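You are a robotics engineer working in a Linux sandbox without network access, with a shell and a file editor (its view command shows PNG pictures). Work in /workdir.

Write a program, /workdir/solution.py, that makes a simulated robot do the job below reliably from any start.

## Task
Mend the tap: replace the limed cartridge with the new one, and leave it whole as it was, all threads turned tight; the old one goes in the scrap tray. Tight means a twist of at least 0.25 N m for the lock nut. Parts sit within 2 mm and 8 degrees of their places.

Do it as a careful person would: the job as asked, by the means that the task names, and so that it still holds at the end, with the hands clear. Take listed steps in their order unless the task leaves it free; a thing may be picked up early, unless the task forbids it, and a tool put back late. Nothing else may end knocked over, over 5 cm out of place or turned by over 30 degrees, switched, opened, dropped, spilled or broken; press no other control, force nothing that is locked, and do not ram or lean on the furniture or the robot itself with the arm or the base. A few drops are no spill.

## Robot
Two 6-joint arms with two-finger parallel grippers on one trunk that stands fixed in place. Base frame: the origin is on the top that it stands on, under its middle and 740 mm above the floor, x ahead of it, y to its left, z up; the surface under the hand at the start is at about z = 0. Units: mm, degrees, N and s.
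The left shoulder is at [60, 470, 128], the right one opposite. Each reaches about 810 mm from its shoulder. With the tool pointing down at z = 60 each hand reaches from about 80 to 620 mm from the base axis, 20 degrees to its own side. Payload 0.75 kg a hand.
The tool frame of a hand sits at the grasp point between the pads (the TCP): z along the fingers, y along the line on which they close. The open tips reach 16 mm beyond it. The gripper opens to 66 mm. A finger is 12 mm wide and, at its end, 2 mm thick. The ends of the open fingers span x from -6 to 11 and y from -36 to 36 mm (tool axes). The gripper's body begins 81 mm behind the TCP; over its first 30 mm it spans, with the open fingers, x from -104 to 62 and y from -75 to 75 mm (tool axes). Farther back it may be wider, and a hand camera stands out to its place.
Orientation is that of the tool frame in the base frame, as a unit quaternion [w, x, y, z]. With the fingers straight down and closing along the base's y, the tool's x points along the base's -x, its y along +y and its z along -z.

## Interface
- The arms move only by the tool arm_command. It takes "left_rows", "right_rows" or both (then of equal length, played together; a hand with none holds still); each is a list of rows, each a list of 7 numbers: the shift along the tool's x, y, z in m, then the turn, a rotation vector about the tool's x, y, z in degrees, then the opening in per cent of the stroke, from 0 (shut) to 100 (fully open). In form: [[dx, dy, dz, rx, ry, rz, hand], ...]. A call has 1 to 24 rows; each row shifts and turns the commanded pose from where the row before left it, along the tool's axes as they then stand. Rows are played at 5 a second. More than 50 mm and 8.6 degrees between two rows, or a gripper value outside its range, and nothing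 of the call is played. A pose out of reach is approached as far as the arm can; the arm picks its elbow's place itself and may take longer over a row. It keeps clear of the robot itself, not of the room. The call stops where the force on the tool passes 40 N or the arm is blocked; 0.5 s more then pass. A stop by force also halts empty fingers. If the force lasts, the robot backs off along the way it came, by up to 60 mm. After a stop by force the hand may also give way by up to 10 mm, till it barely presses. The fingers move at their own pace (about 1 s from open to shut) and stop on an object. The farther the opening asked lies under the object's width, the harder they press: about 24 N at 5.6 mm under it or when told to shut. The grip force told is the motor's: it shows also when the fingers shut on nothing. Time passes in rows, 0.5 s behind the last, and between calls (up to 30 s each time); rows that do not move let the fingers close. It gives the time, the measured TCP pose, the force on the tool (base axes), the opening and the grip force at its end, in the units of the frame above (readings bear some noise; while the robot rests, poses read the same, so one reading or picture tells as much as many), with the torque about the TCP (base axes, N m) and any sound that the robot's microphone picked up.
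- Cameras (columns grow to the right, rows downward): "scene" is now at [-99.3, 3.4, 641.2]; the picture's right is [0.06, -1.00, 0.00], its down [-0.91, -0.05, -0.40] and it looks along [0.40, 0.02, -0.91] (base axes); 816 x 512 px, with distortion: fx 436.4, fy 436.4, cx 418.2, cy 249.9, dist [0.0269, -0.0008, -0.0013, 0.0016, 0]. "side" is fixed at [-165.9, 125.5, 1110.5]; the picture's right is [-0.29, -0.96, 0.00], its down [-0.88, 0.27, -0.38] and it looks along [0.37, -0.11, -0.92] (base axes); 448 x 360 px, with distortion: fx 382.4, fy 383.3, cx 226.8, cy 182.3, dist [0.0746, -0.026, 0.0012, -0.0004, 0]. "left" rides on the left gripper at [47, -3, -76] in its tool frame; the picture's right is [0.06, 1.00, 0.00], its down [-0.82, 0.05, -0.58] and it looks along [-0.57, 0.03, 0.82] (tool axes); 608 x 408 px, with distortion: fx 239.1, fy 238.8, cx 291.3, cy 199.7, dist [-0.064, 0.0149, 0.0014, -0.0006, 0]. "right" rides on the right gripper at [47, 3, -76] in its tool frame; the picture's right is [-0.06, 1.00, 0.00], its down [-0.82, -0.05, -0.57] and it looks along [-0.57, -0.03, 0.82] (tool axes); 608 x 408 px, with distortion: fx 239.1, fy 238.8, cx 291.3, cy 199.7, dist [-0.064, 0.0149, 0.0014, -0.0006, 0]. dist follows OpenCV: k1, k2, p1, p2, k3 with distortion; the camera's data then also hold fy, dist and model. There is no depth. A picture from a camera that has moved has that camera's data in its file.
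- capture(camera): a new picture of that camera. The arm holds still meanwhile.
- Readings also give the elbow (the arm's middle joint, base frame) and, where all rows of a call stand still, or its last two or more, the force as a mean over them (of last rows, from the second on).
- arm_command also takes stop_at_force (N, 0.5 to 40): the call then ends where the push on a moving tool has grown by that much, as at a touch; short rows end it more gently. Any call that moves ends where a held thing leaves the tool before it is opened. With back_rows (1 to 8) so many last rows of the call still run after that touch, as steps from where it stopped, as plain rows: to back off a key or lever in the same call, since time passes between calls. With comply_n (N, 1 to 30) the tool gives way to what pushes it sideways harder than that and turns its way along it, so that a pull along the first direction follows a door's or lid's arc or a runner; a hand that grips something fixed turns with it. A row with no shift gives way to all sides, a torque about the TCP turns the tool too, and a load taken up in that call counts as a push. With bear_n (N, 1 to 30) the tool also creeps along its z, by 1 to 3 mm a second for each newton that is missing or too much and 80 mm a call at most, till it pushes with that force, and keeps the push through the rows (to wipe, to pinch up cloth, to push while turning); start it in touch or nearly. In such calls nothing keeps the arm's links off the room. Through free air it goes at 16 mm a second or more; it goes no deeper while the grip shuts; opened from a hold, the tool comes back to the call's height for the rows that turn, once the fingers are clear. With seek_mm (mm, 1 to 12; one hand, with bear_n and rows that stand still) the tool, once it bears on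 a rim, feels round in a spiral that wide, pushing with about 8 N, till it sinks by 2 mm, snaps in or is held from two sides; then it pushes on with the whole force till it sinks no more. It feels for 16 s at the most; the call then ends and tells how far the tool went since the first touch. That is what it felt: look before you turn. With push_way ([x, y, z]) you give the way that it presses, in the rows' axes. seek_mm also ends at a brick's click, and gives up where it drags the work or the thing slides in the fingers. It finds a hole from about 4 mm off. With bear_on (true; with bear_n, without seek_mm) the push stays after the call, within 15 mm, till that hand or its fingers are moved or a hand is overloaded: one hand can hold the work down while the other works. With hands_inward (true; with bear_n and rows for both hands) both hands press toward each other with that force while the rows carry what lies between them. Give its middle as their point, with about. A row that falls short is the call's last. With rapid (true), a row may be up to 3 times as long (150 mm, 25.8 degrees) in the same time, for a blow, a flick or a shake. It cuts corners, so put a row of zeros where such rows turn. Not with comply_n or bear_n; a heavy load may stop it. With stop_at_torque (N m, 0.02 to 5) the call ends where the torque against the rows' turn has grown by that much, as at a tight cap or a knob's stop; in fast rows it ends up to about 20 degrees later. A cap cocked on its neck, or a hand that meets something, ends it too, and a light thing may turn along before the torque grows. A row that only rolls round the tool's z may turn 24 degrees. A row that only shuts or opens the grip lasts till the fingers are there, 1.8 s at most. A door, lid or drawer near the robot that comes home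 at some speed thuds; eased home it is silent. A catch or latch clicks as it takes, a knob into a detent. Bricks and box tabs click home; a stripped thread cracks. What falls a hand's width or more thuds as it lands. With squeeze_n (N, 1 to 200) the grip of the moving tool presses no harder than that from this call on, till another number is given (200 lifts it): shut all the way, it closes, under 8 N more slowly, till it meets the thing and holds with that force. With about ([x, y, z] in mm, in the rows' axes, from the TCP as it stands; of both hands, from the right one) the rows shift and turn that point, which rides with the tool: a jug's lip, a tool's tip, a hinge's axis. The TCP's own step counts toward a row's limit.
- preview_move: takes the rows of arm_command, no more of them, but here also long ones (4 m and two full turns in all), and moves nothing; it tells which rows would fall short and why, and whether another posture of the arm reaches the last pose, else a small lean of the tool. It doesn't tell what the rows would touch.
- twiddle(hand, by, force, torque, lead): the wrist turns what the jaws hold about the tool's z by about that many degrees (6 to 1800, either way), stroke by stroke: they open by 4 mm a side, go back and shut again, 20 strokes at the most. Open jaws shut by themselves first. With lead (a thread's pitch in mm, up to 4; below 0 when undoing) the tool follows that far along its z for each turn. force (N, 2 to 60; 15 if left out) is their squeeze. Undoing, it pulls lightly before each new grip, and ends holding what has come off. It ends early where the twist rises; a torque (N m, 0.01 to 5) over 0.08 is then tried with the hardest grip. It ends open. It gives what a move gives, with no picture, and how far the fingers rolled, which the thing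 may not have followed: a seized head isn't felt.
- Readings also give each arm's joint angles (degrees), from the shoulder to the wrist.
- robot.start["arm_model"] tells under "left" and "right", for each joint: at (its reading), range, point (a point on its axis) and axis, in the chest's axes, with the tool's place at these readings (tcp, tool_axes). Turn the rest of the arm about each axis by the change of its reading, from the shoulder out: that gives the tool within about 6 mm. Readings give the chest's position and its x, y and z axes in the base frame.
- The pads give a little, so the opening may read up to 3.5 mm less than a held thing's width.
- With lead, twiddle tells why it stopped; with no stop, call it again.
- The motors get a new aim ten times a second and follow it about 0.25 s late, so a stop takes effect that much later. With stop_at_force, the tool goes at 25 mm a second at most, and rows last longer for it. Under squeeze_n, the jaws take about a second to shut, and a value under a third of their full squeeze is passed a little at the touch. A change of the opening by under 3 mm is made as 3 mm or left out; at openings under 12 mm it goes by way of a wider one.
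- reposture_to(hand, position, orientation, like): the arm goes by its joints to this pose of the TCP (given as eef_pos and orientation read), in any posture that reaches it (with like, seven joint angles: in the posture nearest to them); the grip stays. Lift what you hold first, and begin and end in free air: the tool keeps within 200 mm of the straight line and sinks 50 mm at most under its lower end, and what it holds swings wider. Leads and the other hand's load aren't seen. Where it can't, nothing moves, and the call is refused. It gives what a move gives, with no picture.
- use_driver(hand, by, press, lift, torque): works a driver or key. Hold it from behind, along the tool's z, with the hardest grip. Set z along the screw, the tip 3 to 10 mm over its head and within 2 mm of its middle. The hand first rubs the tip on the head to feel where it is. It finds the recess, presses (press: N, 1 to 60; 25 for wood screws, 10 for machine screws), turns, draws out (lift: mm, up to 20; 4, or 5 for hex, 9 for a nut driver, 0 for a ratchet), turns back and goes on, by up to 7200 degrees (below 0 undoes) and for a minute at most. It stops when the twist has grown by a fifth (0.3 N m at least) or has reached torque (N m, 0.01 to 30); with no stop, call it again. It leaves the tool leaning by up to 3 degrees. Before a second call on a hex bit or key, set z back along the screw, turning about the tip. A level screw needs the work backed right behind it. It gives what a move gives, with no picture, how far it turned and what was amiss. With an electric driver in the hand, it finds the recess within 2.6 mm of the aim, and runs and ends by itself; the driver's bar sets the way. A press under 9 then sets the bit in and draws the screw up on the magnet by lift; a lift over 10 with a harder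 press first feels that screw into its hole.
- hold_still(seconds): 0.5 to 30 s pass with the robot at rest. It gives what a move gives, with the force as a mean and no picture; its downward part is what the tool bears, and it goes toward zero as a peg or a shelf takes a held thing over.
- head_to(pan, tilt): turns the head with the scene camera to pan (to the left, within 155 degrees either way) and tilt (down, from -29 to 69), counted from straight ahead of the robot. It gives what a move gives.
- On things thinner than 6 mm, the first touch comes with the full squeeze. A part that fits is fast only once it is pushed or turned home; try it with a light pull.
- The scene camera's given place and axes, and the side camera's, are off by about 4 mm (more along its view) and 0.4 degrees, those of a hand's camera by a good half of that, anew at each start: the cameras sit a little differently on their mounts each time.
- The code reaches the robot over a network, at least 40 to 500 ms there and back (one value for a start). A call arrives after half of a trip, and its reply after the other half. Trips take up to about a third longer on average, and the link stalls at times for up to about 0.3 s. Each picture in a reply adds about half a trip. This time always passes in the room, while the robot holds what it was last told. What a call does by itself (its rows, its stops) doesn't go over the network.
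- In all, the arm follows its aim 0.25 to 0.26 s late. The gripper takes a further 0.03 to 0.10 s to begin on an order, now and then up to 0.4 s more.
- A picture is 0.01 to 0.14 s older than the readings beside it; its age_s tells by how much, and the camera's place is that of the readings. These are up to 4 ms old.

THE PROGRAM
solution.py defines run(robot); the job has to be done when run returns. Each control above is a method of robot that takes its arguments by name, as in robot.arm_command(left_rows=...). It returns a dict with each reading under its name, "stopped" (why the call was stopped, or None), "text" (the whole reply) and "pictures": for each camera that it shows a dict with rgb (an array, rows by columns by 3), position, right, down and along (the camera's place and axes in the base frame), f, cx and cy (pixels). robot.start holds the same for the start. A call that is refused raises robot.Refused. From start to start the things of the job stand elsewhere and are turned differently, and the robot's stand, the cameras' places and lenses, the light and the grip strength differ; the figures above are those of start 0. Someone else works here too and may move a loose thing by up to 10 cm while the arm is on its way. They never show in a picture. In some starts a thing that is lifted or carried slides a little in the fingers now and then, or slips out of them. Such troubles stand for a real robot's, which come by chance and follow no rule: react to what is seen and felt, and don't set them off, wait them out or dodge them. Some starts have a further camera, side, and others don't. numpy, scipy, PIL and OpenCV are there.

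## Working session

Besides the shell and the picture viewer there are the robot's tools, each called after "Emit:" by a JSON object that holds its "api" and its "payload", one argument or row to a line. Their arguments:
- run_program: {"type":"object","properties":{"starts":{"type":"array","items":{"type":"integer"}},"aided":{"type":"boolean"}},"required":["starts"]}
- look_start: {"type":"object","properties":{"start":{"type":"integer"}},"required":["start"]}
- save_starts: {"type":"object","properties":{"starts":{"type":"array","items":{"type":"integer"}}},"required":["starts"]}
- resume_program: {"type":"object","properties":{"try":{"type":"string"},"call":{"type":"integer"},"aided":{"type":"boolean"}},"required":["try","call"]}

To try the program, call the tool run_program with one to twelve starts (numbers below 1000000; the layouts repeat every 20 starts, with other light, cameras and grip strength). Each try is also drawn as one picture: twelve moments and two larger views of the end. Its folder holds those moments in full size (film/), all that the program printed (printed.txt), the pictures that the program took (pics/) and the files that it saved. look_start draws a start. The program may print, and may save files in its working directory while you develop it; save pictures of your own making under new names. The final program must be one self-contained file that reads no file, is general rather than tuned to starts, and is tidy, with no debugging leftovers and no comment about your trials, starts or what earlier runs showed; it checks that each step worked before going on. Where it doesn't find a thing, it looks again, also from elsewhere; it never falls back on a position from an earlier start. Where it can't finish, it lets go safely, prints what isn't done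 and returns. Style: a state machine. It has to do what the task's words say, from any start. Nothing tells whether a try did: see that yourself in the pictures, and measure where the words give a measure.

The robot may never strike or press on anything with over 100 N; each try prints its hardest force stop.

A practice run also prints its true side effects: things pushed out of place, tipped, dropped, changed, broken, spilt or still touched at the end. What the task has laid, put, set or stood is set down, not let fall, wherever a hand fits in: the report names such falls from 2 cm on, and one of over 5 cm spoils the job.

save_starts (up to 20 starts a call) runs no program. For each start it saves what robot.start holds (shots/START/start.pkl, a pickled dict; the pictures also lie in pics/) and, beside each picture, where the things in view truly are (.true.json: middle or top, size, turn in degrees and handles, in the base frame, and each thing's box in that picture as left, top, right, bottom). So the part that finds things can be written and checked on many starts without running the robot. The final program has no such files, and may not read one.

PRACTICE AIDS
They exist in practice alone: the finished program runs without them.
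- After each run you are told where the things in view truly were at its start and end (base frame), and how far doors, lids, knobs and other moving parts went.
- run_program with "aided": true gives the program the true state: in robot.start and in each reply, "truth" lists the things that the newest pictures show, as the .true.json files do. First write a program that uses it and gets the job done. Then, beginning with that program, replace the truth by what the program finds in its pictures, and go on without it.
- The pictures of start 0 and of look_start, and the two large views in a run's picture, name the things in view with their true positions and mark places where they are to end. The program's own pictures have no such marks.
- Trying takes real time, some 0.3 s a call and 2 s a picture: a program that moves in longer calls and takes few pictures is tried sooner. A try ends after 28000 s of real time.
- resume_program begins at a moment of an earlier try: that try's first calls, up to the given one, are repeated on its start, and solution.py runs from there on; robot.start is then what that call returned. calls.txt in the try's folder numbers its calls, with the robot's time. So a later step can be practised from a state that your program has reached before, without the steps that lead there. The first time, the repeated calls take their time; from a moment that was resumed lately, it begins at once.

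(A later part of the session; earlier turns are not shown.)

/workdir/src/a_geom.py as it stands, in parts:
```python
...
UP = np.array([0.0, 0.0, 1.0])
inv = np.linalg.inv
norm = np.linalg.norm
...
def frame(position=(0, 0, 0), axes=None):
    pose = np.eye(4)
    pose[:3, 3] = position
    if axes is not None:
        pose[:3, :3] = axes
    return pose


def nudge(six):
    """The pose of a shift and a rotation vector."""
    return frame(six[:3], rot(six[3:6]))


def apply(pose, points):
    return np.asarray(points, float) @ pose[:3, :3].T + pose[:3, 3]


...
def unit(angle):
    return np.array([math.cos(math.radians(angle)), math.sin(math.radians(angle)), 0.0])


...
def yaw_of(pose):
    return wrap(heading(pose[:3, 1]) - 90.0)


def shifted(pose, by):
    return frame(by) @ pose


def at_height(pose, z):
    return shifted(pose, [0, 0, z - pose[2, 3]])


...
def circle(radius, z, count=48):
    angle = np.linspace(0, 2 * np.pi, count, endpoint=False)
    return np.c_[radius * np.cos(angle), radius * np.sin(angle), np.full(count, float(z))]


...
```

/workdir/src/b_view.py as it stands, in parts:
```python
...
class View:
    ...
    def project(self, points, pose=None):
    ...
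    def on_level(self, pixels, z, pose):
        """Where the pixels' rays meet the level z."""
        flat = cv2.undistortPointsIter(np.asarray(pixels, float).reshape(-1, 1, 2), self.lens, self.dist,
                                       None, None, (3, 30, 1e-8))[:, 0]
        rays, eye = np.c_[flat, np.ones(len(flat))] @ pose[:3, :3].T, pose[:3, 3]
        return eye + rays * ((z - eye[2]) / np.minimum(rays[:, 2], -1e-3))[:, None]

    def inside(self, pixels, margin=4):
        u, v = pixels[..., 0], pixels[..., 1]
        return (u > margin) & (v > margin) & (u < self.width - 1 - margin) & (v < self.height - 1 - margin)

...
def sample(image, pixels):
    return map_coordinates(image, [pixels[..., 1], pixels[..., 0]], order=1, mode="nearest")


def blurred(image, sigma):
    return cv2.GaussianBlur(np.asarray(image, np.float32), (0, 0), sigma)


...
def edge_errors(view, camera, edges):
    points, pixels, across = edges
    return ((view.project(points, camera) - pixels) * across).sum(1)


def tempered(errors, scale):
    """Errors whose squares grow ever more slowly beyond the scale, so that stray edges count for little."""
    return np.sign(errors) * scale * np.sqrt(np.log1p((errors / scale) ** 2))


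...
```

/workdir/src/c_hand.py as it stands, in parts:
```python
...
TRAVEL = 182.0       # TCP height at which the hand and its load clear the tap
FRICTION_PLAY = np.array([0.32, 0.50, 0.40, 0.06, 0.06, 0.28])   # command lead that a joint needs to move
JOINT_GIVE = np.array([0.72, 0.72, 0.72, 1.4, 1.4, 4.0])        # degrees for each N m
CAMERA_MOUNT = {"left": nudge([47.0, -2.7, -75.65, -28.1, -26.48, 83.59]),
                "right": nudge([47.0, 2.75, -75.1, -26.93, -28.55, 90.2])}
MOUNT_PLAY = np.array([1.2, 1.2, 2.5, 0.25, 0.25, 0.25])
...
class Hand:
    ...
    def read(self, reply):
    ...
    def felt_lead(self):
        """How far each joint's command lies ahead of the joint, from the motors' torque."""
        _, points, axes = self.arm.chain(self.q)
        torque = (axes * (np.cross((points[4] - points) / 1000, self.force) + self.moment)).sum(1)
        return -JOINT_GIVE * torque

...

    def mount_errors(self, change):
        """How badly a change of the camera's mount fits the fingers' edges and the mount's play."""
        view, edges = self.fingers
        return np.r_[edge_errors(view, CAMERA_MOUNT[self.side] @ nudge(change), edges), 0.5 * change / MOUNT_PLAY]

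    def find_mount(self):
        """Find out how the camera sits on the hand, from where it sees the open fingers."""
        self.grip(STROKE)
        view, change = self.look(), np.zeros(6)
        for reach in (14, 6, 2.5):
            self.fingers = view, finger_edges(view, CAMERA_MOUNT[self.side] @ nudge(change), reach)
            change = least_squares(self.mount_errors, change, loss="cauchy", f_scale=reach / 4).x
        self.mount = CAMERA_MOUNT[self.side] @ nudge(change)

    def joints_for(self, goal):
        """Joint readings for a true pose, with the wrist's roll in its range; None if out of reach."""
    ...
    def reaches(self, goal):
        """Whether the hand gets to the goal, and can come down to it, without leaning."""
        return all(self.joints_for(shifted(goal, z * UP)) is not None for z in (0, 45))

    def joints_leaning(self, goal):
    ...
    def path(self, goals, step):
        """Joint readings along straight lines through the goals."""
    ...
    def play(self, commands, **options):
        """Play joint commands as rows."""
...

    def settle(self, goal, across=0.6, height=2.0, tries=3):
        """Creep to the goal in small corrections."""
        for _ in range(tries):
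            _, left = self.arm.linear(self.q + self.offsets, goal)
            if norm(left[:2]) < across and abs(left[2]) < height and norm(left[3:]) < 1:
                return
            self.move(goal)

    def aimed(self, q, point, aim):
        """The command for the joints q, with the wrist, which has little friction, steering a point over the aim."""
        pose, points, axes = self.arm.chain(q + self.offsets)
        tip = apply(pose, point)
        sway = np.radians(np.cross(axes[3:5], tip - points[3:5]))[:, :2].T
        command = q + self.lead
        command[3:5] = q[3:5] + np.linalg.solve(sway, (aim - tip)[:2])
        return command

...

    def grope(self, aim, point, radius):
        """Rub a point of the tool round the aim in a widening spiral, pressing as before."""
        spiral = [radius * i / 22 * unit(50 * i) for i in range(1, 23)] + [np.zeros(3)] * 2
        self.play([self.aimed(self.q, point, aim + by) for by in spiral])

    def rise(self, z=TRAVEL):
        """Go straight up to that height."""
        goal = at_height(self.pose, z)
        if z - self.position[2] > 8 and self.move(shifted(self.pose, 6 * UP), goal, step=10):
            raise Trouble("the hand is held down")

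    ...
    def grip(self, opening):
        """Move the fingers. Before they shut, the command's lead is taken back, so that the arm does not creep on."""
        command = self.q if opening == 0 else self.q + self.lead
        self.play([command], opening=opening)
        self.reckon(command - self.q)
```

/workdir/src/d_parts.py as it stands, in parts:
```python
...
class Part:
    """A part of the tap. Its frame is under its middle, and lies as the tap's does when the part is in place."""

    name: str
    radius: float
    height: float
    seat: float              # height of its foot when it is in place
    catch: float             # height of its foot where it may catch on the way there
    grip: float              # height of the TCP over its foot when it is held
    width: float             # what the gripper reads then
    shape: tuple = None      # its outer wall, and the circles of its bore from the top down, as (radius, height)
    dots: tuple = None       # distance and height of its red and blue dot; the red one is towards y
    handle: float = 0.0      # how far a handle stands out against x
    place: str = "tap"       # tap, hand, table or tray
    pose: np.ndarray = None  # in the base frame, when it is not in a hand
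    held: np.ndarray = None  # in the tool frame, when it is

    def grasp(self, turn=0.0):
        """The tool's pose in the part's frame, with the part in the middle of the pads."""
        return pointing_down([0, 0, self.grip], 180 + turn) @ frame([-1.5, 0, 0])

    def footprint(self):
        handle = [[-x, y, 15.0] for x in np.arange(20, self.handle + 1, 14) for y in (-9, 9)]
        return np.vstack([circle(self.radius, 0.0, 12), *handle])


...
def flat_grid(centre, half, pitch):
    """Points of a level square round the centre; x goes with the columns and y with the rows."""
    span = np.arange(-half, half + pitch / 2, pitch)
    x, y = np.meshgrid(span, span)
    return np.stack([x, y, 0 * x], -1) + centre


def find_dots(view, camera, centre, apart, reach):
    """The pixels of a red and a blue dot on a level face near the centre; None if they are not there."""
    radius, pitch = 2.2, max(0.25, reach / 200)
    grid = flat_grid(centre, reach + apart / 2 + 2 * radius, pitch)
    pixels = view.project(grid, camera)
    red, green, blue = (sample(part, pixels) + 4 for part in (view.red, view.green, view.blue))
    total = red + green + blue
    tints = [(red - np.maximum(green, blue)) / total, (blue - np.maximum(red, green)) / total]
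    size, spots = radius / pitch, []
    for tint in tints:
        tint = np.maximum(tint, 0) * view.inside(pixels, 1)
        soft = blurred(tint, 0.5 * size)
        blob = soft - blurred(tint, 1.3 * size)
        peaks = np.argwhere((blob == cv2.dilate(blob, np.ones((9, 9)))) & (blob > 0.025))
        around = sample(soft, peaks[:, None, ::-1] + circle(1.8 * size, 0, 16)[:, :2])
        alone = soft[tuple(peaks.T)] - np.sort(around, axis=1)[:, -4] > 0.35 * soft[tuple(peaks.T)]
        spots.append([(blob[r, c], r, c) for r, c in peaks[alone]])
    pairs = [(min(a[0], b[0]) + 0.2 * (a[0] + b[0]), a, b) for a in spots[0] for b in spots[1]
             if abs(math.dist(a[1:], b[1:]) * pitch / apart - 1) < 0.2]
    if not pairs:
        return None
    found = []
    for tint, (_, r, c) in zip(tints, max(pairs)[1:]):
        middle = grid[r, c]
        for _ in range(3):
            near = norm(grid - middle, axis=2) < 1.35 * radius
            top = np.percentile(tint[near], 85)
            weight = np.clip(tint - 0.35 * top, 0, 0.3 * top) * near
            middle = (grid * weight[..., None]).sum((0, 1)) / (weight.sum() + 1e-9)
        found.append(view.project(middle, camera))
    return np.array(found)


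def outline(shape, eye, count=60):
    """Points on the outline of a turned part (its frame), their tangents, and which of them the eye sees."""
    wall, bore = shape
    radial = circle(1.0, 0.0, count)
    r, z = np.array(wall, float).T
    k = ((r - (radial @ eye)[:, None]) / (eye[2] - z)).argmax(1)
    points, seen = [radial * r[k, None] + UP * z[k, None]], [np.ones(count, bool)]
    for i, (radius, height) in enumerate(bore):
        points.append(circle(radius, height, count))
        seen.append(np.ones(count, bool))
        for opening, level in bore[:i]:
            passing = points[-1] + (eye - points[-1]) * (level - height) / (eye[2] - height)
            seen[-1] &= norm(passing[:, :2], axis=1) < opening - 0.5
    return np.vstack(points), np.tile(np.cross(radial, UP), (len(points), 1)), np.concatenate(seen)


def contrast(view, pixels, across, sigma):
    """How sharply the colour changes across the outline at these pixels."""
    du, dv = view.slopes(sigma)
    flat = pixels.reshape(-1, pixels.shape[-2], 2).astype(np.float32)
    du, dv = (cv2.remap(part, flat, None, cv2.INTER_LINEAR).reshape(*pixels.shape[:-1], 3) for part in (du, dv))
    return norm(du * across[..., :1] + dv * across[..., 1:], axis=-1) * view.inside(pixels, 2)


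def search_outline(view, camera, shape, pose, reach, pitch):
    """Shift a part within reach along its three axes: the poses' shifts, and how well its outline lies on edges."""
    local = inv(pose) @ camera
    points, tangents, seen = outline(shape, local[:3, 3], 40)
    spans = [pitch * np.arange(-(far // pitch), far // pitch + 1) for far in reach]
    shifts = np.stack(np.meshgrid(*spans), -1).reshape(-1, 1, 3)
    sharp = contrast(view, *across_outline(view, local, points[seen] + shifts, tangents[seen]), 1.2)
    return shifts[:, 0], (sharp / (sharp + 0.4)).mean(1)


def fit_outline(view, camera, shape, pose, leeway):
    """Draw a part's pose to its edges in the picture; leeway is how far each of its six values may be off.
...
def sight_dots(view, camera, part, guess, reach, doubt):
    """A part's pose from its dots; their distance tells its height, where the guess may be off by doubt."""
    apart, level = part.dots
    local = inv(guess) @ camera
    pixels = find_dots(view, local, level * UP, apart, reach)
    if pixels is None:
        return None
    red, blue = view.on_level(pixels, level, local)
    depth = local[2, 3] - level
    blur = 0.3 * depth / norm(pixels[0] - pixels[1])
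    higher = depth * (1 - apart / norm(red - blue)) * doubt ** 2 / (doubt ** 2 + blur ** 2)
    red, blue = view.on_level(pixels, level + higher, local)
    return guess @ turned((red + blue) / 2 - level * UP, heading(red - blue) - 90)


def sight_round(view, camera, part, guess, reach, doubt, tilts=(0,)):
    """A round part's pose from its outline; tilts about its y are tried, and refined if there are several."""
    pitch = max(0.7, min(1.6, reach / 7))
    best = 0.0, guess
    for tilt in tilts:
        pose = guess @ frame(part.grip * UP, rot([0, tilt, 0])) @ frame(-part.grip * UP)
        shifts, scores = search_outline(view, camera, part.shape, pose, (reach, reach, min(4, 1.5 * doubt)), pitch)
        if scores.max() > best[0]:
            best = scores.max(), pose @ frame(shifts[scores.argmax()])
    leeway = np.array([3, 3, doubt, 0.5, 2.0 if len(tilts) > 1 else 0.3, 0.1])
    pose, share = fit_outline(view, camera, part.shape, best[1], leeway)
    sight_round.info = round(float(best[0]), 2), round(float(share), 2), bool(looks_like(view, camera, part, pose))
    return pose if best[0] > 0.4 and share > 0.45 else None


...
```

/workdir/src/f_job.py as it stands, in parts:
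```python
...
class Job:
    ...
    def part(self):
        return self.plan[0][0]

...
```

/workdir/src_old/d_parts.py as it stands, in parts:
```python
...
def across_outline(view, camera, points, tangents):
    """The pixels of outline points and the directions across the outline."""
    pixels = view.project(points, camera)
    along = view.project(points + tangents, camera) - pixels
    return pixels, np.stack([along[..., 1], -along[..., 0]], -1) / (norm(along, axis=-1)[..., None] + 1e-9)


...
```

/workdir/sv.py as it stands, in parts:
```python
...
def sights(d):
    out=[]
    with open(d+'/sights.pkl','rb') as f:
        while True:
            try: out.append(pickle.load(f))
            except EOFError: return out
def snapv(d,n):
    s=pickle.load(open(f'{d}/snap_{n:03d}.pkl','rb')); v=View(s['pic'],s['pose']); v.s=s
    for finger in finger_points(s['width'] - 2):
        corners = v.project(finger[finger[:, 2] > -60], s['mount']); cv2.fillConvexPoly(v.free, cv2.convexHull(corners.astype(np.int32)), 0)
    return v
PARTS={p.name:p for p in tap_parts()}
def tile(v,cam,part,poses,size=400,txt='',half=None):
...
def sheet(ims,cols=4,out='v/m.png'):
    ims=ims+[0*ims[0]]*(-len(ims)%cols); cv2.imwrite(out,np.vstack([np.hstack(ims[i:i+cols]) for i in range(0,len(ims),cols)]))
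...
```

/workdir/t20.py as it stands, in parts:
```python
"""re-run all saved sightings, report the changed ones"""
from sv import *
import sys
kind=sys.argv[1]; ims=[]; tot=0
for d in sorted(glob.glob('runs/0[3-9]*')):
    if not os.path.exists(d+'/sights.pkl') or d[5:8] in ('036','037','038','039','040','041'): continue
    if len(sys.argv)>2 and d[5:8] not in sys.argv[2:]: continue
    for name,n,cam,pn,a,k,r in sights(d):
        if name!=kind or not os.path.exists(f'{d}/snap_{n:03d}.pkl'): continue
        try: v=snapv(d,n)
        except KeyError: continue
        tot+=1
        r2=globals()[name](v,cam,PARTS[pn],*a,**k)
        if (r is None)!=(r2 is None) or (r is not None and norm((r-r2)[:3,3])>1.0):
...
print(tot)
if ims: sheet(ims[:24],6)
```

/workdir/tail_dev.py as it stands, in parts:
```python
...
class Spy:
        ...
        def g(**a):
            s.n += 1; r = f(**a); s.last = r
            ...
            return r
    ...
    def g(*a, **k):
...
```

```bash
cd /workdir && cat > t21.py <<'E'
from sv import *
ims=[]
for name,n,cam,pn,a,k,r in sights('runs/034_start0'):
    if n in (171,174,187,190,193) and name=='sight_dots':
        v=snapv('runs/034_start0',n); p=PARTS[pn]
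        r2=sight_dots(v,cam,p,*a); print(n,None if r2 is None else (r2[:3,3].round(1),yaw_of(r2)),a[0][:3,3].round(1),[ (t.get('centre'),t.get('yaw')) for t in v.s['truth'] if t['name']=='cartridge'])
        grid=flat_grid(np.array([0,0,61.6]),35,.25); px=v.project(grid,inv(a[0])@cam)
        red, green, blue = (sample(part, px) + 4 for part in (v.red, v.green, v.blue))
        t=(blue-np.maximum(red,green))/(red+green+blue)
        im=np.dstack([blue,green,red]).clip(0,255).astype(np.uint8)
        if r2 is not None:
            for y in (8,-8):
                q=v.on_level(v.project(apply(r2,[[0,y,61.6]]),cam),61.6,inv(a[0])@cam)[0]; cv2.circle(im,tuple(((q[:2]+35)*4).astype(int)),10,(0,255,0),1)
        ims.append(np.vstack([im,cv2.cvtColor((t*600).clip(0,255).astype(np.uint8),cv2.COLOR_GRAY2BGR)]))
sheet(ims,5)
E
python3 t21.py
```

```text
171 (array([276.3, 251.6, -21.5]), 64.07720265638656) [262.5 254.2   0. ] [([274.0, 257.0, 40.0], 58.0)]
174 (array([276.2, 248.6, -15.1]), 81.33456633160483) [276.3 251.6 -21.5] [([274.0, 257.0, 40.0], 58.0)]
187 (array([256.3, 257.1,   9.8]), -107.42693771519696) [258.1 248.3   0. ] [([265.0, 255.0, 40.0], 97.0)]
190 (array([255.5, 253.2,  11.4]), -89.2205774507538) [256.3 257.1   9.8] [([265.0, 255.0, 40.0], 97.0)]
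193 (array([256.5, 252. ,   6.3]), -71.92658624492468) [255.5 253.2  11.4] [([265.0, 255.0, 40.0], 97.0)]
```

View /workdir/v/m.png

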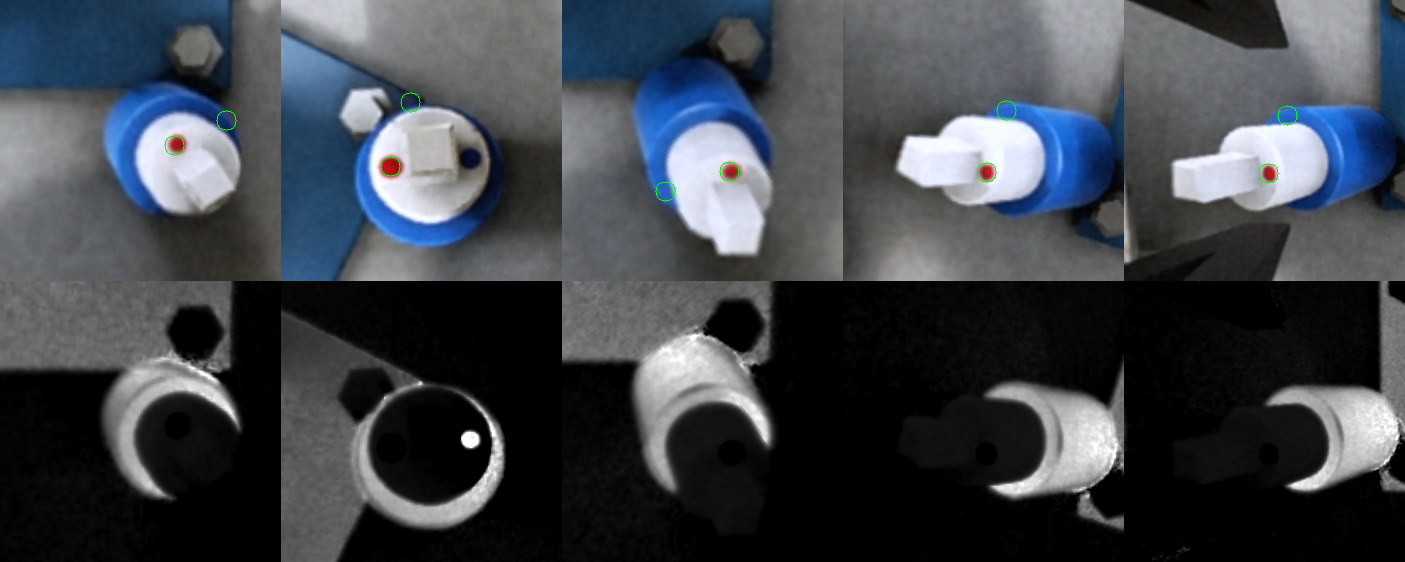

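```bash
cd /workdir && python3 - <<'E'
s=open('src/d_parts.py').read()
a=s.index('    size, spots = radius'); b=s.index('    if not pairs:')
s=s[:a]+'''    size, spots = radius / pitch, []
    for tint in tints:
        tint = np.maximum(tint, 0) * view.inside(pixels, 1)
        blob = blurred(tint, 0.5 * size) - blurred(tint, 1.3 * size)
        peaks = np.argwhere((blob == cv2.dilate(blob, np.ones((9, 9)))) & (blob > 0.025))
        spots.append([(blob[r, c], r, c) for r, c in peaks])

    def stands_alone(red_spot, blue_spot):
        first, second = grid[red_spot[1:]], grid[blue_spot[1:]]
        face = (norm(grid - (first + second) / 2, axis=2) < 0.65 * apart) & (norm(grid - second, axis=2) > 1.5 * radius)
        plain, most = np.percentile(tints[1][face], [40, 96])
        return most - plain < 0.5 * (tints[1][norm(grid - second, axis=2) < 0.6 * radius].mean() - plain)

    pairs = [(min(a[0], b[0]) + 0.2 * (a[0] + b[0]), a, b) for a in spots[0] for b in spots[1]
             if abs(math.dist(a[1:], b[1:]) * pitch / apart - 1) < 0.2 and stands_alone(a, b)]
'''+s[b:]
s=s.replace('''    higher = depth * (1 - apart / norm(red - blue)) * doubt ** 2 / (doubt ** 2 + blur ** 2)
    red, blue = view.on_level(pixels, level + higher, local)
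''','''    higher = depth * (1 - apart / norm(red - blue))
    if abs(higher) > 3.5 * math.hypot(doubt, blur):
        return None
    red, blue = view.on_level(pixels, level + higher * doubt ** 2 / (doubt ** 2 + blur ** 2), local)
''')
open('src/d_parts.py','w').write(s)
E
python3 t20.py sight_dots | grep -v 'start0 2[3-9]'; python3 t20.py sight_round
```

```text
0 034_start0 171 new cartridge [ 13.8  -2.6 -21.5] None (17.0, 2.5) 
1 034_start0 174 new cartridge [-18.2  -3.3 -13.5] None (9.5, 6.5) 
2 034_start0 187 new cartridge [-1.8  8.8  9.8] None (17.0, 2.5) 
3 034_start0 190 new cartridge [-0.8 -3.9  1.6] None (9.5, 6.5) 
4 034_start0 193 new cartridge [ 1.  -1.2 -5.1] None (9.5, 6.5) 
19 034_start0 301 new cartridge [  3.8 -13.2   7.4] None (9.5, 6.5) 
20 034_start13 104 limed cartridge None [  4.6   0.7 -13.4] (4, 4) 
106
0 034_start12 190 pressure ring [ -0.4  -2.8 -15.9] None (17.0, 2.5) (0.61, 0.41, True)
1 034_start12 199 pressure ring [ -3.6  -1.7 -12.6] None (17.0, 2.5) (0.58, 0.34, True)
2 034_start13 263 dome cover [-1.7  1.6 -4.8] [-2.   0.9 -3.9] (17.0, 2.5) (0.84, 0.75, True)
3 034_start13 287 dome cover [-2.6 -0.4 -0.8] None (4, 2.5) (0.65, 0.44, True)
4 034_start9 323 lock nut [-2.4  0.1  4.2] None (4, 2.5) (0.63, 0.45, True)
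5 034_start9 338 lock nut [-2.1  0.5  3.6] [-4.5 -0.8  3.1] (4, 2.5) (0.64, 0.49, True)
6 034_start9 355 lock nut [-1.4  0.3  4. ] [-4.2 -0.4  3.2] (4, 2.5) (0.65, 0.55, True)
7 034_start9 370 lock nut [-1.1 -0.1  4.3] [-4.3 -0.6  3.3] (4, 2.5) (0.64, 0.54, True)
8 034_start9 407 lock nut [-1.7  0.5  4.1] [-4.2  0.7  4.1] (4, 2.5) (0.63, 0.49, True)
9 034_start9 423 lock nut [-1.2  0.3  4.1] [-4.2  0.8  3.7] (4, 2.5) (0.64, 0.46, True)
10 034_start9 440 lock nut None [-3.   0.5  3.8] (4, 2.5) (0.63, 0.46, True)
11 034_start9 481 lock nut [ 1.3 -1.3  5. ] None (4, 2.5) (0.72, 0.45, True)
12 034_start9 561 lock nut [-1.1 -0.2  4. ] [-3.7 -2.1  2.4] (4, 2.5) (0.68, 0.55, True)
13 034_start9 582 lock nut [-1.9  0.2  3.8] [-4.1 -1.6  3. ] (4, 2.5) (0.66, 0.49, True)
14 034_start9 602 lock nut [-1.8  0.4  3.7] [-3.9 -1.6  3.1] (4, 2.5) (0.65, 0.54, True)
15 034_start9 617 lock nut [-2.2  0.7  3.6] [-3.7 -1.   3.3] (4, 2.5) (0.68, 0.49, True)
67
```

View /workdir/v/m.png

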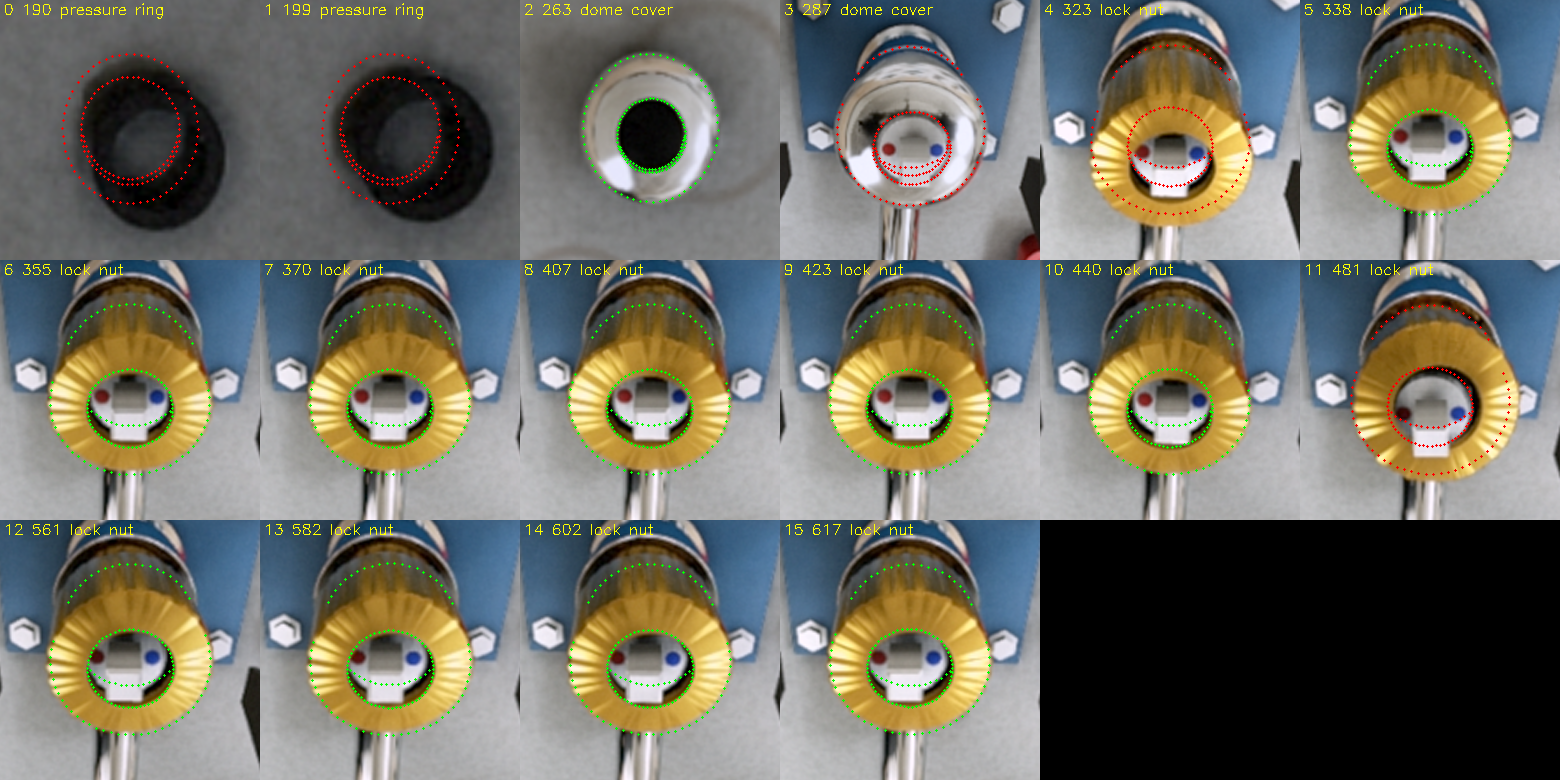

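```bash
cd /workdir && cat > t22.py <<'E'
from sv import *
ims=[]; p=PARTS['pressure ring']
for d in ('runs/034_start12','runs/034_start13','runs/034_start9'):
  for name,n,cam,pn,a,k,r in sights(d):
    if pn=='pressure ring' and name=='sight_round' and abs(a[0][2,3])<30 and cam[2,3]>50 and len(ims)<16:
        v=snapv(d,n); g=at_height(a[0],0)
        t=[t for t in v.s['truth'] if t['name']=='pressure ring']
        sh,sc=search_outline(v,cam,p.shape,g,(17,17,3),1.0)
        best=g@frame(sh[sc.argmax()])
        far=norm((sh-sh[sc.argmax()])[:,:2],axis=1)>4
        pose,share=fit_outline(v,cam,p.shape,best,np.array([3,3,2.5,.5,.3,.1]))
        print(d[-7:],n,sc.max().round(2),sc[far].max().round(2),best[:3,3].round(1),pose[:3,3].round(1),round(share,2),t and t[0]['centre'])
        ims.append(tile(v,cam,p,[pose,None],size=200,txt=f'{n}'))
sheet(ims,8)
E
python3 t22.py
```

```text
start12 188 0.58 0.58 [349.2 442.5  -3. ] [348.7 441.9  -4.3] 0.4 [352.0, 432.0, 5.0]
start12 190 0.61 0.61 [350.6 442.   -1. ] [349.3 441.2  -2.8] 0.45 [352.0, 432.0, 5.0]
start12 193 0.57 0.45 [348.2 434.2   1. ] [347.5 433.8  -0.9] 0.78 [352.0, 432.0, 5.0]
start12 199 0.59 0.57 [350.  441.4  -1. ] [349.3 440.7  -3.3] 0.37 [352.0, 432.0, 5.0]
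start12 202 0.6 0.47 [347.5 433.7  -1. ] [347.3 433.4  -1. ] 0.85 [352.0, 432.0, 5.0]
start13 162 0.63 0.6 [453.9 422.9   3. ] [454.  422.6   2.2] 0.79 [458.0, 421.0, 5.0]
start13 165 0.62 0.54 [454.9 422.6   1. ] [454.8 422.2   1.4] 0.79 [458.0, 421.0, 5.0]
_start9 172 0.67 0.62 [347. 527.   3.] [347.2 526.7   1.9] 0.72 [346.0, 529.0, 5.0]
_start9 175 0.65 0.55 [347.1 526.6   0. ] [347.1 526.6   0.5] 0.78 [346.0, 529.0, 5.0]
```

View /workdir/v/m.png

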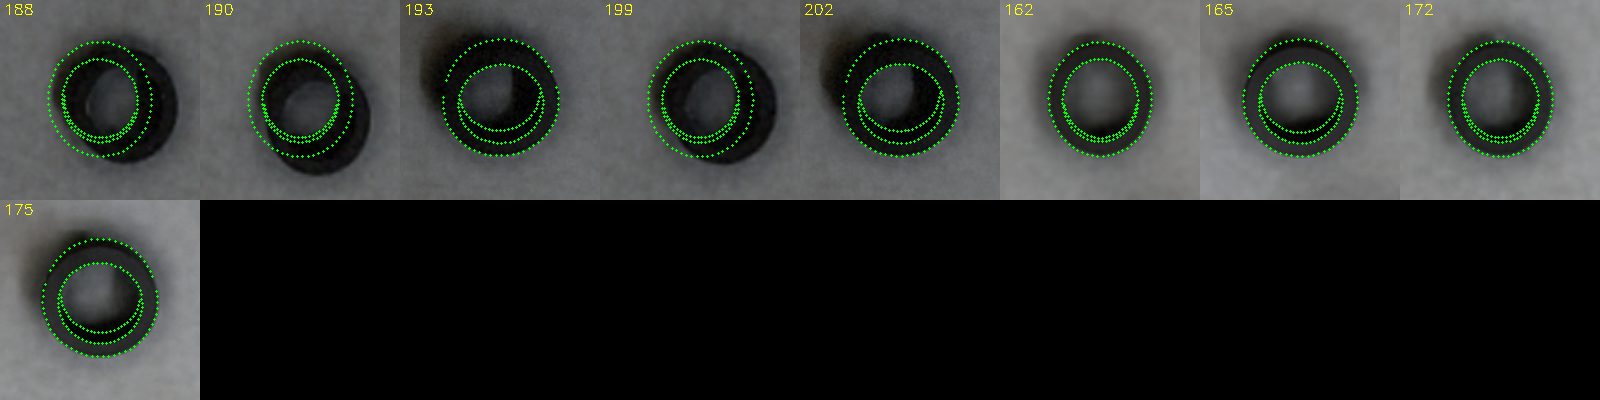

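```bash
cd /workdir && cat > t23.py <<'E'
from sv import *
for d in sorted(glob.glob('runs/03[0-5]*')):
  if not os.path.exists(d+'/sights.pkl'): continue
  for name,n,cam,pn,a,k,r in sights(d):
    if name=='sight_round' and a[0][2,3]>70 and cam[2,3]>50 and os.path.exists(f'{d}/snap_{n:03d}.pkl'):
        v=snapv(d,n); p=PARTS[pn]
        t=[t for t in v.s['truth'] or [] if t['name']==pn]
        shape=(p.shape[0],p.shape[1][:1])
        sh,sc=search_outline(v,cam,shape,a[0]@frame([0,0,5]),(0.8,0.8,11),0.8)
        z=sh[:,2]+5; near=abs(z)<2.5
        print(d[5:],n,pn,'true dz',t and round(t[0]['centre'][2]-p.height/2-a[0][2,3],1),'best',z[sc.argmax()].round(1),sc.max().round(2),'near',sc[near].max().round(2),'high',sc[z>4].max().round(2))
E
python3 t23.py
```

```text
034_start13 188 pressure ring true dz 0.5 best -5.4 0.68 near 0.68 high 0.63
034_start13 216 lock nut true dz 0.0 best 2.6 0.73 near 0.73 high 0.71
034_start13 259 lock nut true dz 0.0 best 1.0 0.67 near 0.67 high 0.66
034_start13 287 dome cover true dz -0.9 best 1.0 0.71 near 0.71 high 0.66
034_start13 305 dome cover true dz -0.9 best 2.6 0.72 near 0.71 high 0.68
034_start9 198 pressure ring true dz 0.5 best -3.8 0.7 near 0.7 high 0.64
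034_start9 223 lock nut true dz 0.0 best 1.0 0.74 near 0.74 high 0.7
034_start9 264 lock nut true dz 0.0 best -4.6 0.71 near 0.69 high 0.66
034_start9 323 lock nut true dz 6.0 best 7.4 0.66 near 0.53 high 0.66
034_start9 338 lock nut true dz 6.0 best 7.4 0.65 near 0.53 high 0.65
034_start9 355 lock nut true dz 6.0 best 8.2 0.66 near 0.55 high 0.66
034_start9 370 lock nut true dz 6.0 best 8.2 0.66 near 0.55 high 0.66
034_start9 391 lock nut true dz 6.0 best 8.2 0.67 near 0.55 high 0.67
034_start9 407 lock nut true dz 6.0 best 8.2 0.67 near 0.54 high 0.67
034_start9 423 lock nut true dz 6.0 best 7.4 0.67 near 0.56 high 0.67
034_start9 440 lock nut true dz 6.0 best 7.4 0.66 near 0.54 high 0.66
034_start9 464 lock nut true dz 6.0 best 6.6 0.58 near 0.53 high 0.58
034_start9 481 lock nut true dz 6.0 best 5.0 0.71 near 0.67 high 0.71
034_start9 499 lock nut true dz 6.0 best 5.0 0.76 near 0.74 high 0.76
034_start9 516 lock nut true dz 6.0 best 5.0 0.75 near 0.73 high 0.75
034_start9 561 lock nut true dz 6.0 best 7.4 0.66 near 0.56 high 0.66
034_start9 582 lock nut true dz 6.0 best 7.4 0.66 near 0.52 high 0.66
034_start9 602 lock nut true dz 6.0 best 8.2 0.65 near 0.52 high 0.65
034_start9 617 lock nut true dz 6.0 best 8.2 0.66 near 0.55 high 0.66
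```

```bash
cd /workdir && python3 - <<'E'
s=open('src/d_parts.py').read()
s=s.replace('''    sharp = contrast(view, *across_outline(view, local, points[seen] + shifts, tangents[seen]), 1.2)
    return shifts[:, 0], (sharp / (sharp + 0.4)).mean(1)
''','''    pixels, across = across_outline(view, local, points[seen] + shifts, tangents[seen])
    before, sharp, after = (contrast(view, pixels + by * across, across, 1.0) for by in (-2.5, 0.0, 2.5))
    return shifts[:, 0], (np.maximum(0, sharp - 0.4 * (before + after)) / (sharp + 0.25)).mean(1)
''')
open('src/d_parts.py','w').write(s)
E
python3 t23.py | awk 'NR<11 || NR>17' | head -15; python3 t22.py
```

```text
034_start13 188 pressure ring true dz 0.5 best -4.6 0.38 near 0.37 high 0.37
034_start13 216 lock nut true dz 0.0 best 0.2 0.42 near 0.42 high 0.31
034_start13 259 lock nut true dz 0.0 best -0.6 0.36 near 0.36 high 0.34
034_start13 287 dome cover true dz -0.9 best 4.2 0.35 near 0.34 high 0.35
034_start13 305 dome cover true dz -0.9 best 2.6 0.37 near 0.36 high 0.34
034_start9 198 pressure ring true dz 0.5 best -2.2 0.42 near 0.42 high 0.35
034_start9 223 lock nut true dz 0.0 best 1.0 0.42 near 0.42 high 0.3
034_start9 264 lock nut true dz 0.0 best -1.4 0.38 near 0.38 high 0.28
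034_start9 323 lock nut true dz 6.0 best 7.4 0.34 near 0.24 high 0.34
034_start9 338 lock nut true dz 6.0 best 8.2 0.34 near 0.26 high 0.34
034_start9 481 lock nut true dz 6.0 best 4.2 0.3 near 0.28 high 0.3
034_start9 499 lock nut true dz 6.0 best 5.0 0.38 near 0.35 high 0.38
034_start9 516 lock nut true dz 6.0 best 5.0 0.39 near 0.36 high 0.39
034_start9 561 lock nut true dz 6.0 best 7.4 0.32 near 0.25 high 0.32
034_start9 582 lock nut true dz 6.0 best 8.2 0.35 near 0.26 high 0.35
start12 188 0.41 0.3 [347.3 433.5  -3. ] [347.6 433.3  -1.8] 0.78 [352.0, 432.0, 5.0]
start12 190 0.44 0.31 [347.7 433.   -1. ] [347.6 432.8  -1.4] 0.74 [352.0, 432.0, 5.0]
start12 193 0.46 0.26 [348.2 434.2   1. ] [347.5 433.8  -0.9] 0.78 [352.0, 432.0, 5.0]
start12 199 0.41 0.31 [348.1 433.4   0. ] [347.6 432.9  -1.2] 0.82 [352.0, 432.0, 5.0]
start12 202 0.52 0.25 [347.5 433.7  -1. ] [347.3 433.4  -1. ] 0.85 [352.0, 432.0, 5.0]
start13 162 0.47 0.29 [453.9 422.9   2. ] [453.9 422.6   1.8] 0.79 [458.0, 421.0, 5.0]
start13 165 0.48 0.25 [454.9 422.6   2. ] [454.8 422.2   1.4] 0.79 [458.0, 421.0, 5.0]
_start9 172 0.47 0.28 [347. 527.   2.] [347.2 526.6   1.4] 0.74 [346.0, 529.0, 5.0]
_start9 175 0.52 0.26 [347.1 526.6   0. ] [347.1 526.6   0.5] 0.78 [346.0, 529.0, 5.0]
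```

```bash
cd /workdir && cp -r src src_v2 && python3 - <<'E'
s=open('src/c_hand.py').read()
a=s.index('    def settle(self'); b=s.index('    def aimed(self')
s=s[:a]+s[b:]
a=s.index('    def grope(self'); b=s.index('    def rise(self')
s=s[:a]+'''    def grope(self, aim, point, radius, twist):
        """Rub a point of the tool lightly round the aim in a spiral, and roll the wrist there and back."""
        commands = []
        for i in range(1, 24):
            q = self.q + [0, 0, 0, 0, 0, twist * math.sin(2 * math.pi * i / 23)]
            commands.append(self.aimed(q, point, aim + radius * min(i / 16, (23 - i) / 7) * unit(52 * i)))
        self.play(commands, bear_n=1.8)
        self.lead = np.clip(self.felt_lead(), -FRICTION_PLAY - 0.4, FRICTION_PLAY + 0.4)

'''+s[b:]
s=s.replace('''            change = least_squares(self.mount_errors, change, loss="cauchy", f_scale=reach / 4).x''','''            change = least_squares(self.mount_errors, change, args=(reach / 4,)).x''')
s=s.replace('''    def mount_errors(self, change):''','''    def mount_errors(self, change, scale=0.5):''')
s=s.replace('''        return np.r_[edge_errors(view, CAMERA_MOUNT[self.side] @ nudge(change), edges), 0.5 * change / MOUNT_PLAY]''',
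'''        errors = edge_errors(view, CAMERA_MOUNT[self.side] @ nudge(change), edges)
        return np.r_[tempered(errors, scale), 0.4 * change / MOUNT_PLAY]''')
s=s.replace('''        """Whether the hand gets to the goal, and can come down to it, without leaning."""
        return all(self.joints_for(shifted(goal, z * UP)) is not None for z in (0, 45))
''','''        """Whether the hand gets to the goal, and can come down to it, without leaning and with roll to spare."""
        joints = [self.joints_for(shifted(goal, z * UP)) for z in (0, 45)]
        return all(q is not None and abs(q[5]) < ROLL_LIMIT for q in joints)
''')
s=s.replace('''FRICTION_PLAY = np''','''ROLL_LIMIT = 160.0
FRICTION_PLAY = np''',1)
s=s.replace('''        """Move the fingers. Before they shut, the command's lead is taken back, so that the arm does not creep on."""
        command = self.q if opening == 0 else self.q + self.lead
''','''        """Move the fingers. Before they take or let go, the command's lead is taken back, lest the arm creep on."""
        command = self.q if 0 in (opening, self.opening) else self.q + self.lead
''')
open('src/c_hand.py','w').write(s)

s=open('src/d_parts.py').read()
s=s.replace("# tap, hand, table or tray","# tap, loose on the tap, hand, table or tray")
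a=s.index('def find_dots'); b=s.index('def outline(')
s=s[:a]+'''DOT_RADIUS = 2.2


def tinted_spots(view, camera, grid):
    """For red and for blue: that tint on a level grid, and its dot-sized blobs as (strength, row, column)."""
    pixels = view.project(grid, camera)
    red, green, blue = (sample(part, pixels) + 4 for part in (view.red, view.green, view.blue))
    tints = np.array([red - np.maximum(green, blue), blue - np.maximum(red, green)]) / (red + green + blue)
    size, spots = DOT_RADIUS / norm(grid[0, 1] - grid[0, 0]), []
    for tint in np.maximum(tints, 0) * view.inside(pixels, 1):
        blob = blurred(tint, 0.5 * size) - blurred(tint, 1.3 * size)
        peaks = np.argwhere((blob == cv2.dilate(blob, np.ones((9, 9)))) & (blob > 0.025))
        spots.append([(blob[r, c], r, c) for r, c in peaks])
    return tints, spots


def find_dots(view, camera, centre, apart, reach):
    """The pixels of a red and a blue dot on a level face near the centre; None if they are not there."""
    def paired(red, blue):
        if abs(norm(red - blue) / apart - 1) > 0.2:
            return False
        from_blue = norm(grid - blue, axis=2) / DOT_RADIUS
        face = (norm(grid - (red + blue) / 2, axis=2) < 0.65 * apart) & (from_blue > 1.5)
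        plain, bluest = np.percentile(tints[1][face], [40, 96])
        return bluest - plain < 0.5 * (tints[1][from_blue < 0.6].mean() - plain)

    grid = flat_grid(centre, reach + apart / 2 + 2 * DOT_RADIUS, max(0.25, reach / 200))
    tints, (reds, blues) = tinted_spots(view, camera, grid)
    pairs = [(min(a[0], b[0]) + 0.2 * (a[0] + b[0]), a, b) for a in reds for b in blues
             if paired(grid[a[1:]], grid[b[1:]])]
    if not pairs:
        return None
    found = []
    for tint, (_, r, c) in zip(tints, max(pairs)[1:]):
        middle = grid[r, c]
        for _ in range(3):
            near = norm(grid - middle, axis=2) < 1.35 * DOT_RADIUS
            top = np.percentile(tint[near], 85)
            weight = np.clip(tint - 0.35 * top, 0, 0.3 * top) * near
            middle = (grid * weight[..., None]).sum((0, 1)) / (weight.sum() + 1e-9)
        found.append(view.project(middle, camera))
    return np.array(found)


def shows_a_dot(view, part, reach):
    """Whether at least one of the part's dots is within reach of where it should be."""
    apart, level = part.dots
    grid = flat_grid(level * UP, apart + reach, 0.25)
    _, spots = tinted_spots(view, inv(part.pose) @ view.pose, grid)
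    return any(norm(grid[spot[1:]] - [0, side * apart / 2, level]) < reach
               for side, same in zip((1, -1), spots) for spot in same)


'''+s[b:]
s=s.replace("return pose if best[0] > 0.4 and share > 0.45 else None","return pose if best[0] > 0.27 and share > 0.45 else None")
open('src/d_parts.py','w').write(s)
E
cat > t24.py <<'E'
from sv import *
for d in sorted(glob.glob('runs/03[0-6]*')):
  if not os.path.exists(d+'/sights.pkl'): continue
  for name,n,cam,pn,a,k,r in sights(d):
    if name=='sight_round' and not (a[0][2,3]>70 and cam[2,3]>50) and os.path.exists(f'{d}/snap_{n:03d}.pkl'):
        v=snapv(d,n); p=PARTS[pn]
        r2=sight_round(v,cam,p,*a,**k); i=sight_round.info
        msg=''
        if cam[2,3]>50:
            sight_round(v,cam,p,shifted(a[0],[0,70,0]),*a[1:],**k); msg=sight_round.info
        print(d[5:],n,pn[:5],'held' if cam[2,3]<0 else 'table',i,None if r is None or r2 is None else norm((r-r2)[:3,3]).round(1),msg)
E
python3 t24.py | awk 'NR<=60' | cut -c1-100 | sed 's/_start/s/' | paste - - | column -t -s$'\t'
```

```text
bash: column: command not found
```

```bash
cd /workdir && python3 t24.py | awk 'NR<=44' | cut -c1-100 | sed 's/_start/s/;s/True/T/g;s/False/F/g' | paste - -
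```

```text
034s0 40 dome  held (0.44, 0.76, T) 0.1 	034s0 42 dome  held (0.45, 0.8, T) 0.1 
034s0 44 dome  held (0.46, 0.74, T) 0.1 	034s0 46 dome  held (0.46, 0.8, T) 0.1 
034s0 98 lock  held (0.55, 0.82, T) 0.0 	034s0 117 press held (0.59, 0.89, T) 0.1 
034s12 39 dome  held (0.47, 0.82, T) 0.1 	034s12 92 lock  held (0.56, 0.85, T) 0.0 
034s12 108 press held (0.64, 0.93, T) 0.0 	034s12 188 press table (0.4, 0.79, T) None (0.11, 0.33, F)
034s12 190 press table (0.43, 0.74, T) 17.5 (0.11, 0.42, F)	034s12 193 press table (0.24, 0.79, T) None (0.13, 0.29, F)
034s12 199 press table (0.42, 0.82, T) 12.6 (0.11, 0.31, F)	034s12 202 press table (0.28, 0.85, T) None (0.13, 0.31, F)
034s13 38 dome  held (0.42, 0.72, T) 0.0 	034s13 90 lock  held (0.59, 0.83, T) 0.0 
034s13 106 press held (0.62, 0.89, T) 0.0 	034s13 162 press table (0.43, 0.79, T) 1.5 (0.12, 0.29, F)
034s13 165 press table (0.47, 0.79, T) 0.4 (0.11, 0.14, F)	034s13 174 press held (0.62, 0.89, T) 0.0 
034s13 192 lock  table (0.62, 0.98, T) 0.3 (0.12, 0.26, F)	034s13 195 lock  table (0.53, 0.84, T) 0.3 (0.12, 0.11, F)
034s13 204 lock  held (0.59, 0.83, T) 0.0 	034s13 263 dome  table (0.56, 0.73, T) 2.0 (0.11, 0.24, T)
034s13 266 dome  table (0.49, 0.72, T) 0.0 (0.1, 0.13, T)	034s13 274 dome  held (0.48, 0.7, T) 0.0 
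034s9 42 dome  held (0.5, 0.79, T) 0.1 	034s9 94 lock  held (0.57, 0.82, T) 0.0 
034s9 110 press held (0.63, 0.93, T) 0.0 	034s9 172 press table (0.47, 0.74, T) 0.0 (0.11, 0.32, F)
034s9 175 press table (0.52, 0.77, T) 0.9 (0.12, 0.18, F)	034s9 187 press held (0.63, 0.93, T) 0.0 
034s9 202 lock  table (0.63, 0.96, T) 0.4 (0.14, 0.27, F)	034s9 205 lock  table (0.53, 0.88, T) 0.2 (0.12, 0.24, F)
034s9 213 lock  held (0.58, 0.86, T) 0.0 	034s9 311 lock  held (0.57, 0.88, T) 0.0 
034s9 381 lock  held (0.49, 0.87, T) 0.2 	034s9 452 lock  held (0.46, 0.89, T) 0.2 
034s9 528 lock  held (0.55, 0.81, T) 0.3 	034s9 540 lock  held (0.58, 0.83, T) 0.3 
034s9 551 lock  held (0.57, 0.83, T) 0.4 	035s9 213 lock  held (0.58, 0.84, T) 0.0 
035s9 223 lock  held (0.52, 0.78, T) 0.1 	036s9 213 lock  held (0.58, 0.85, T) 0.0 
```

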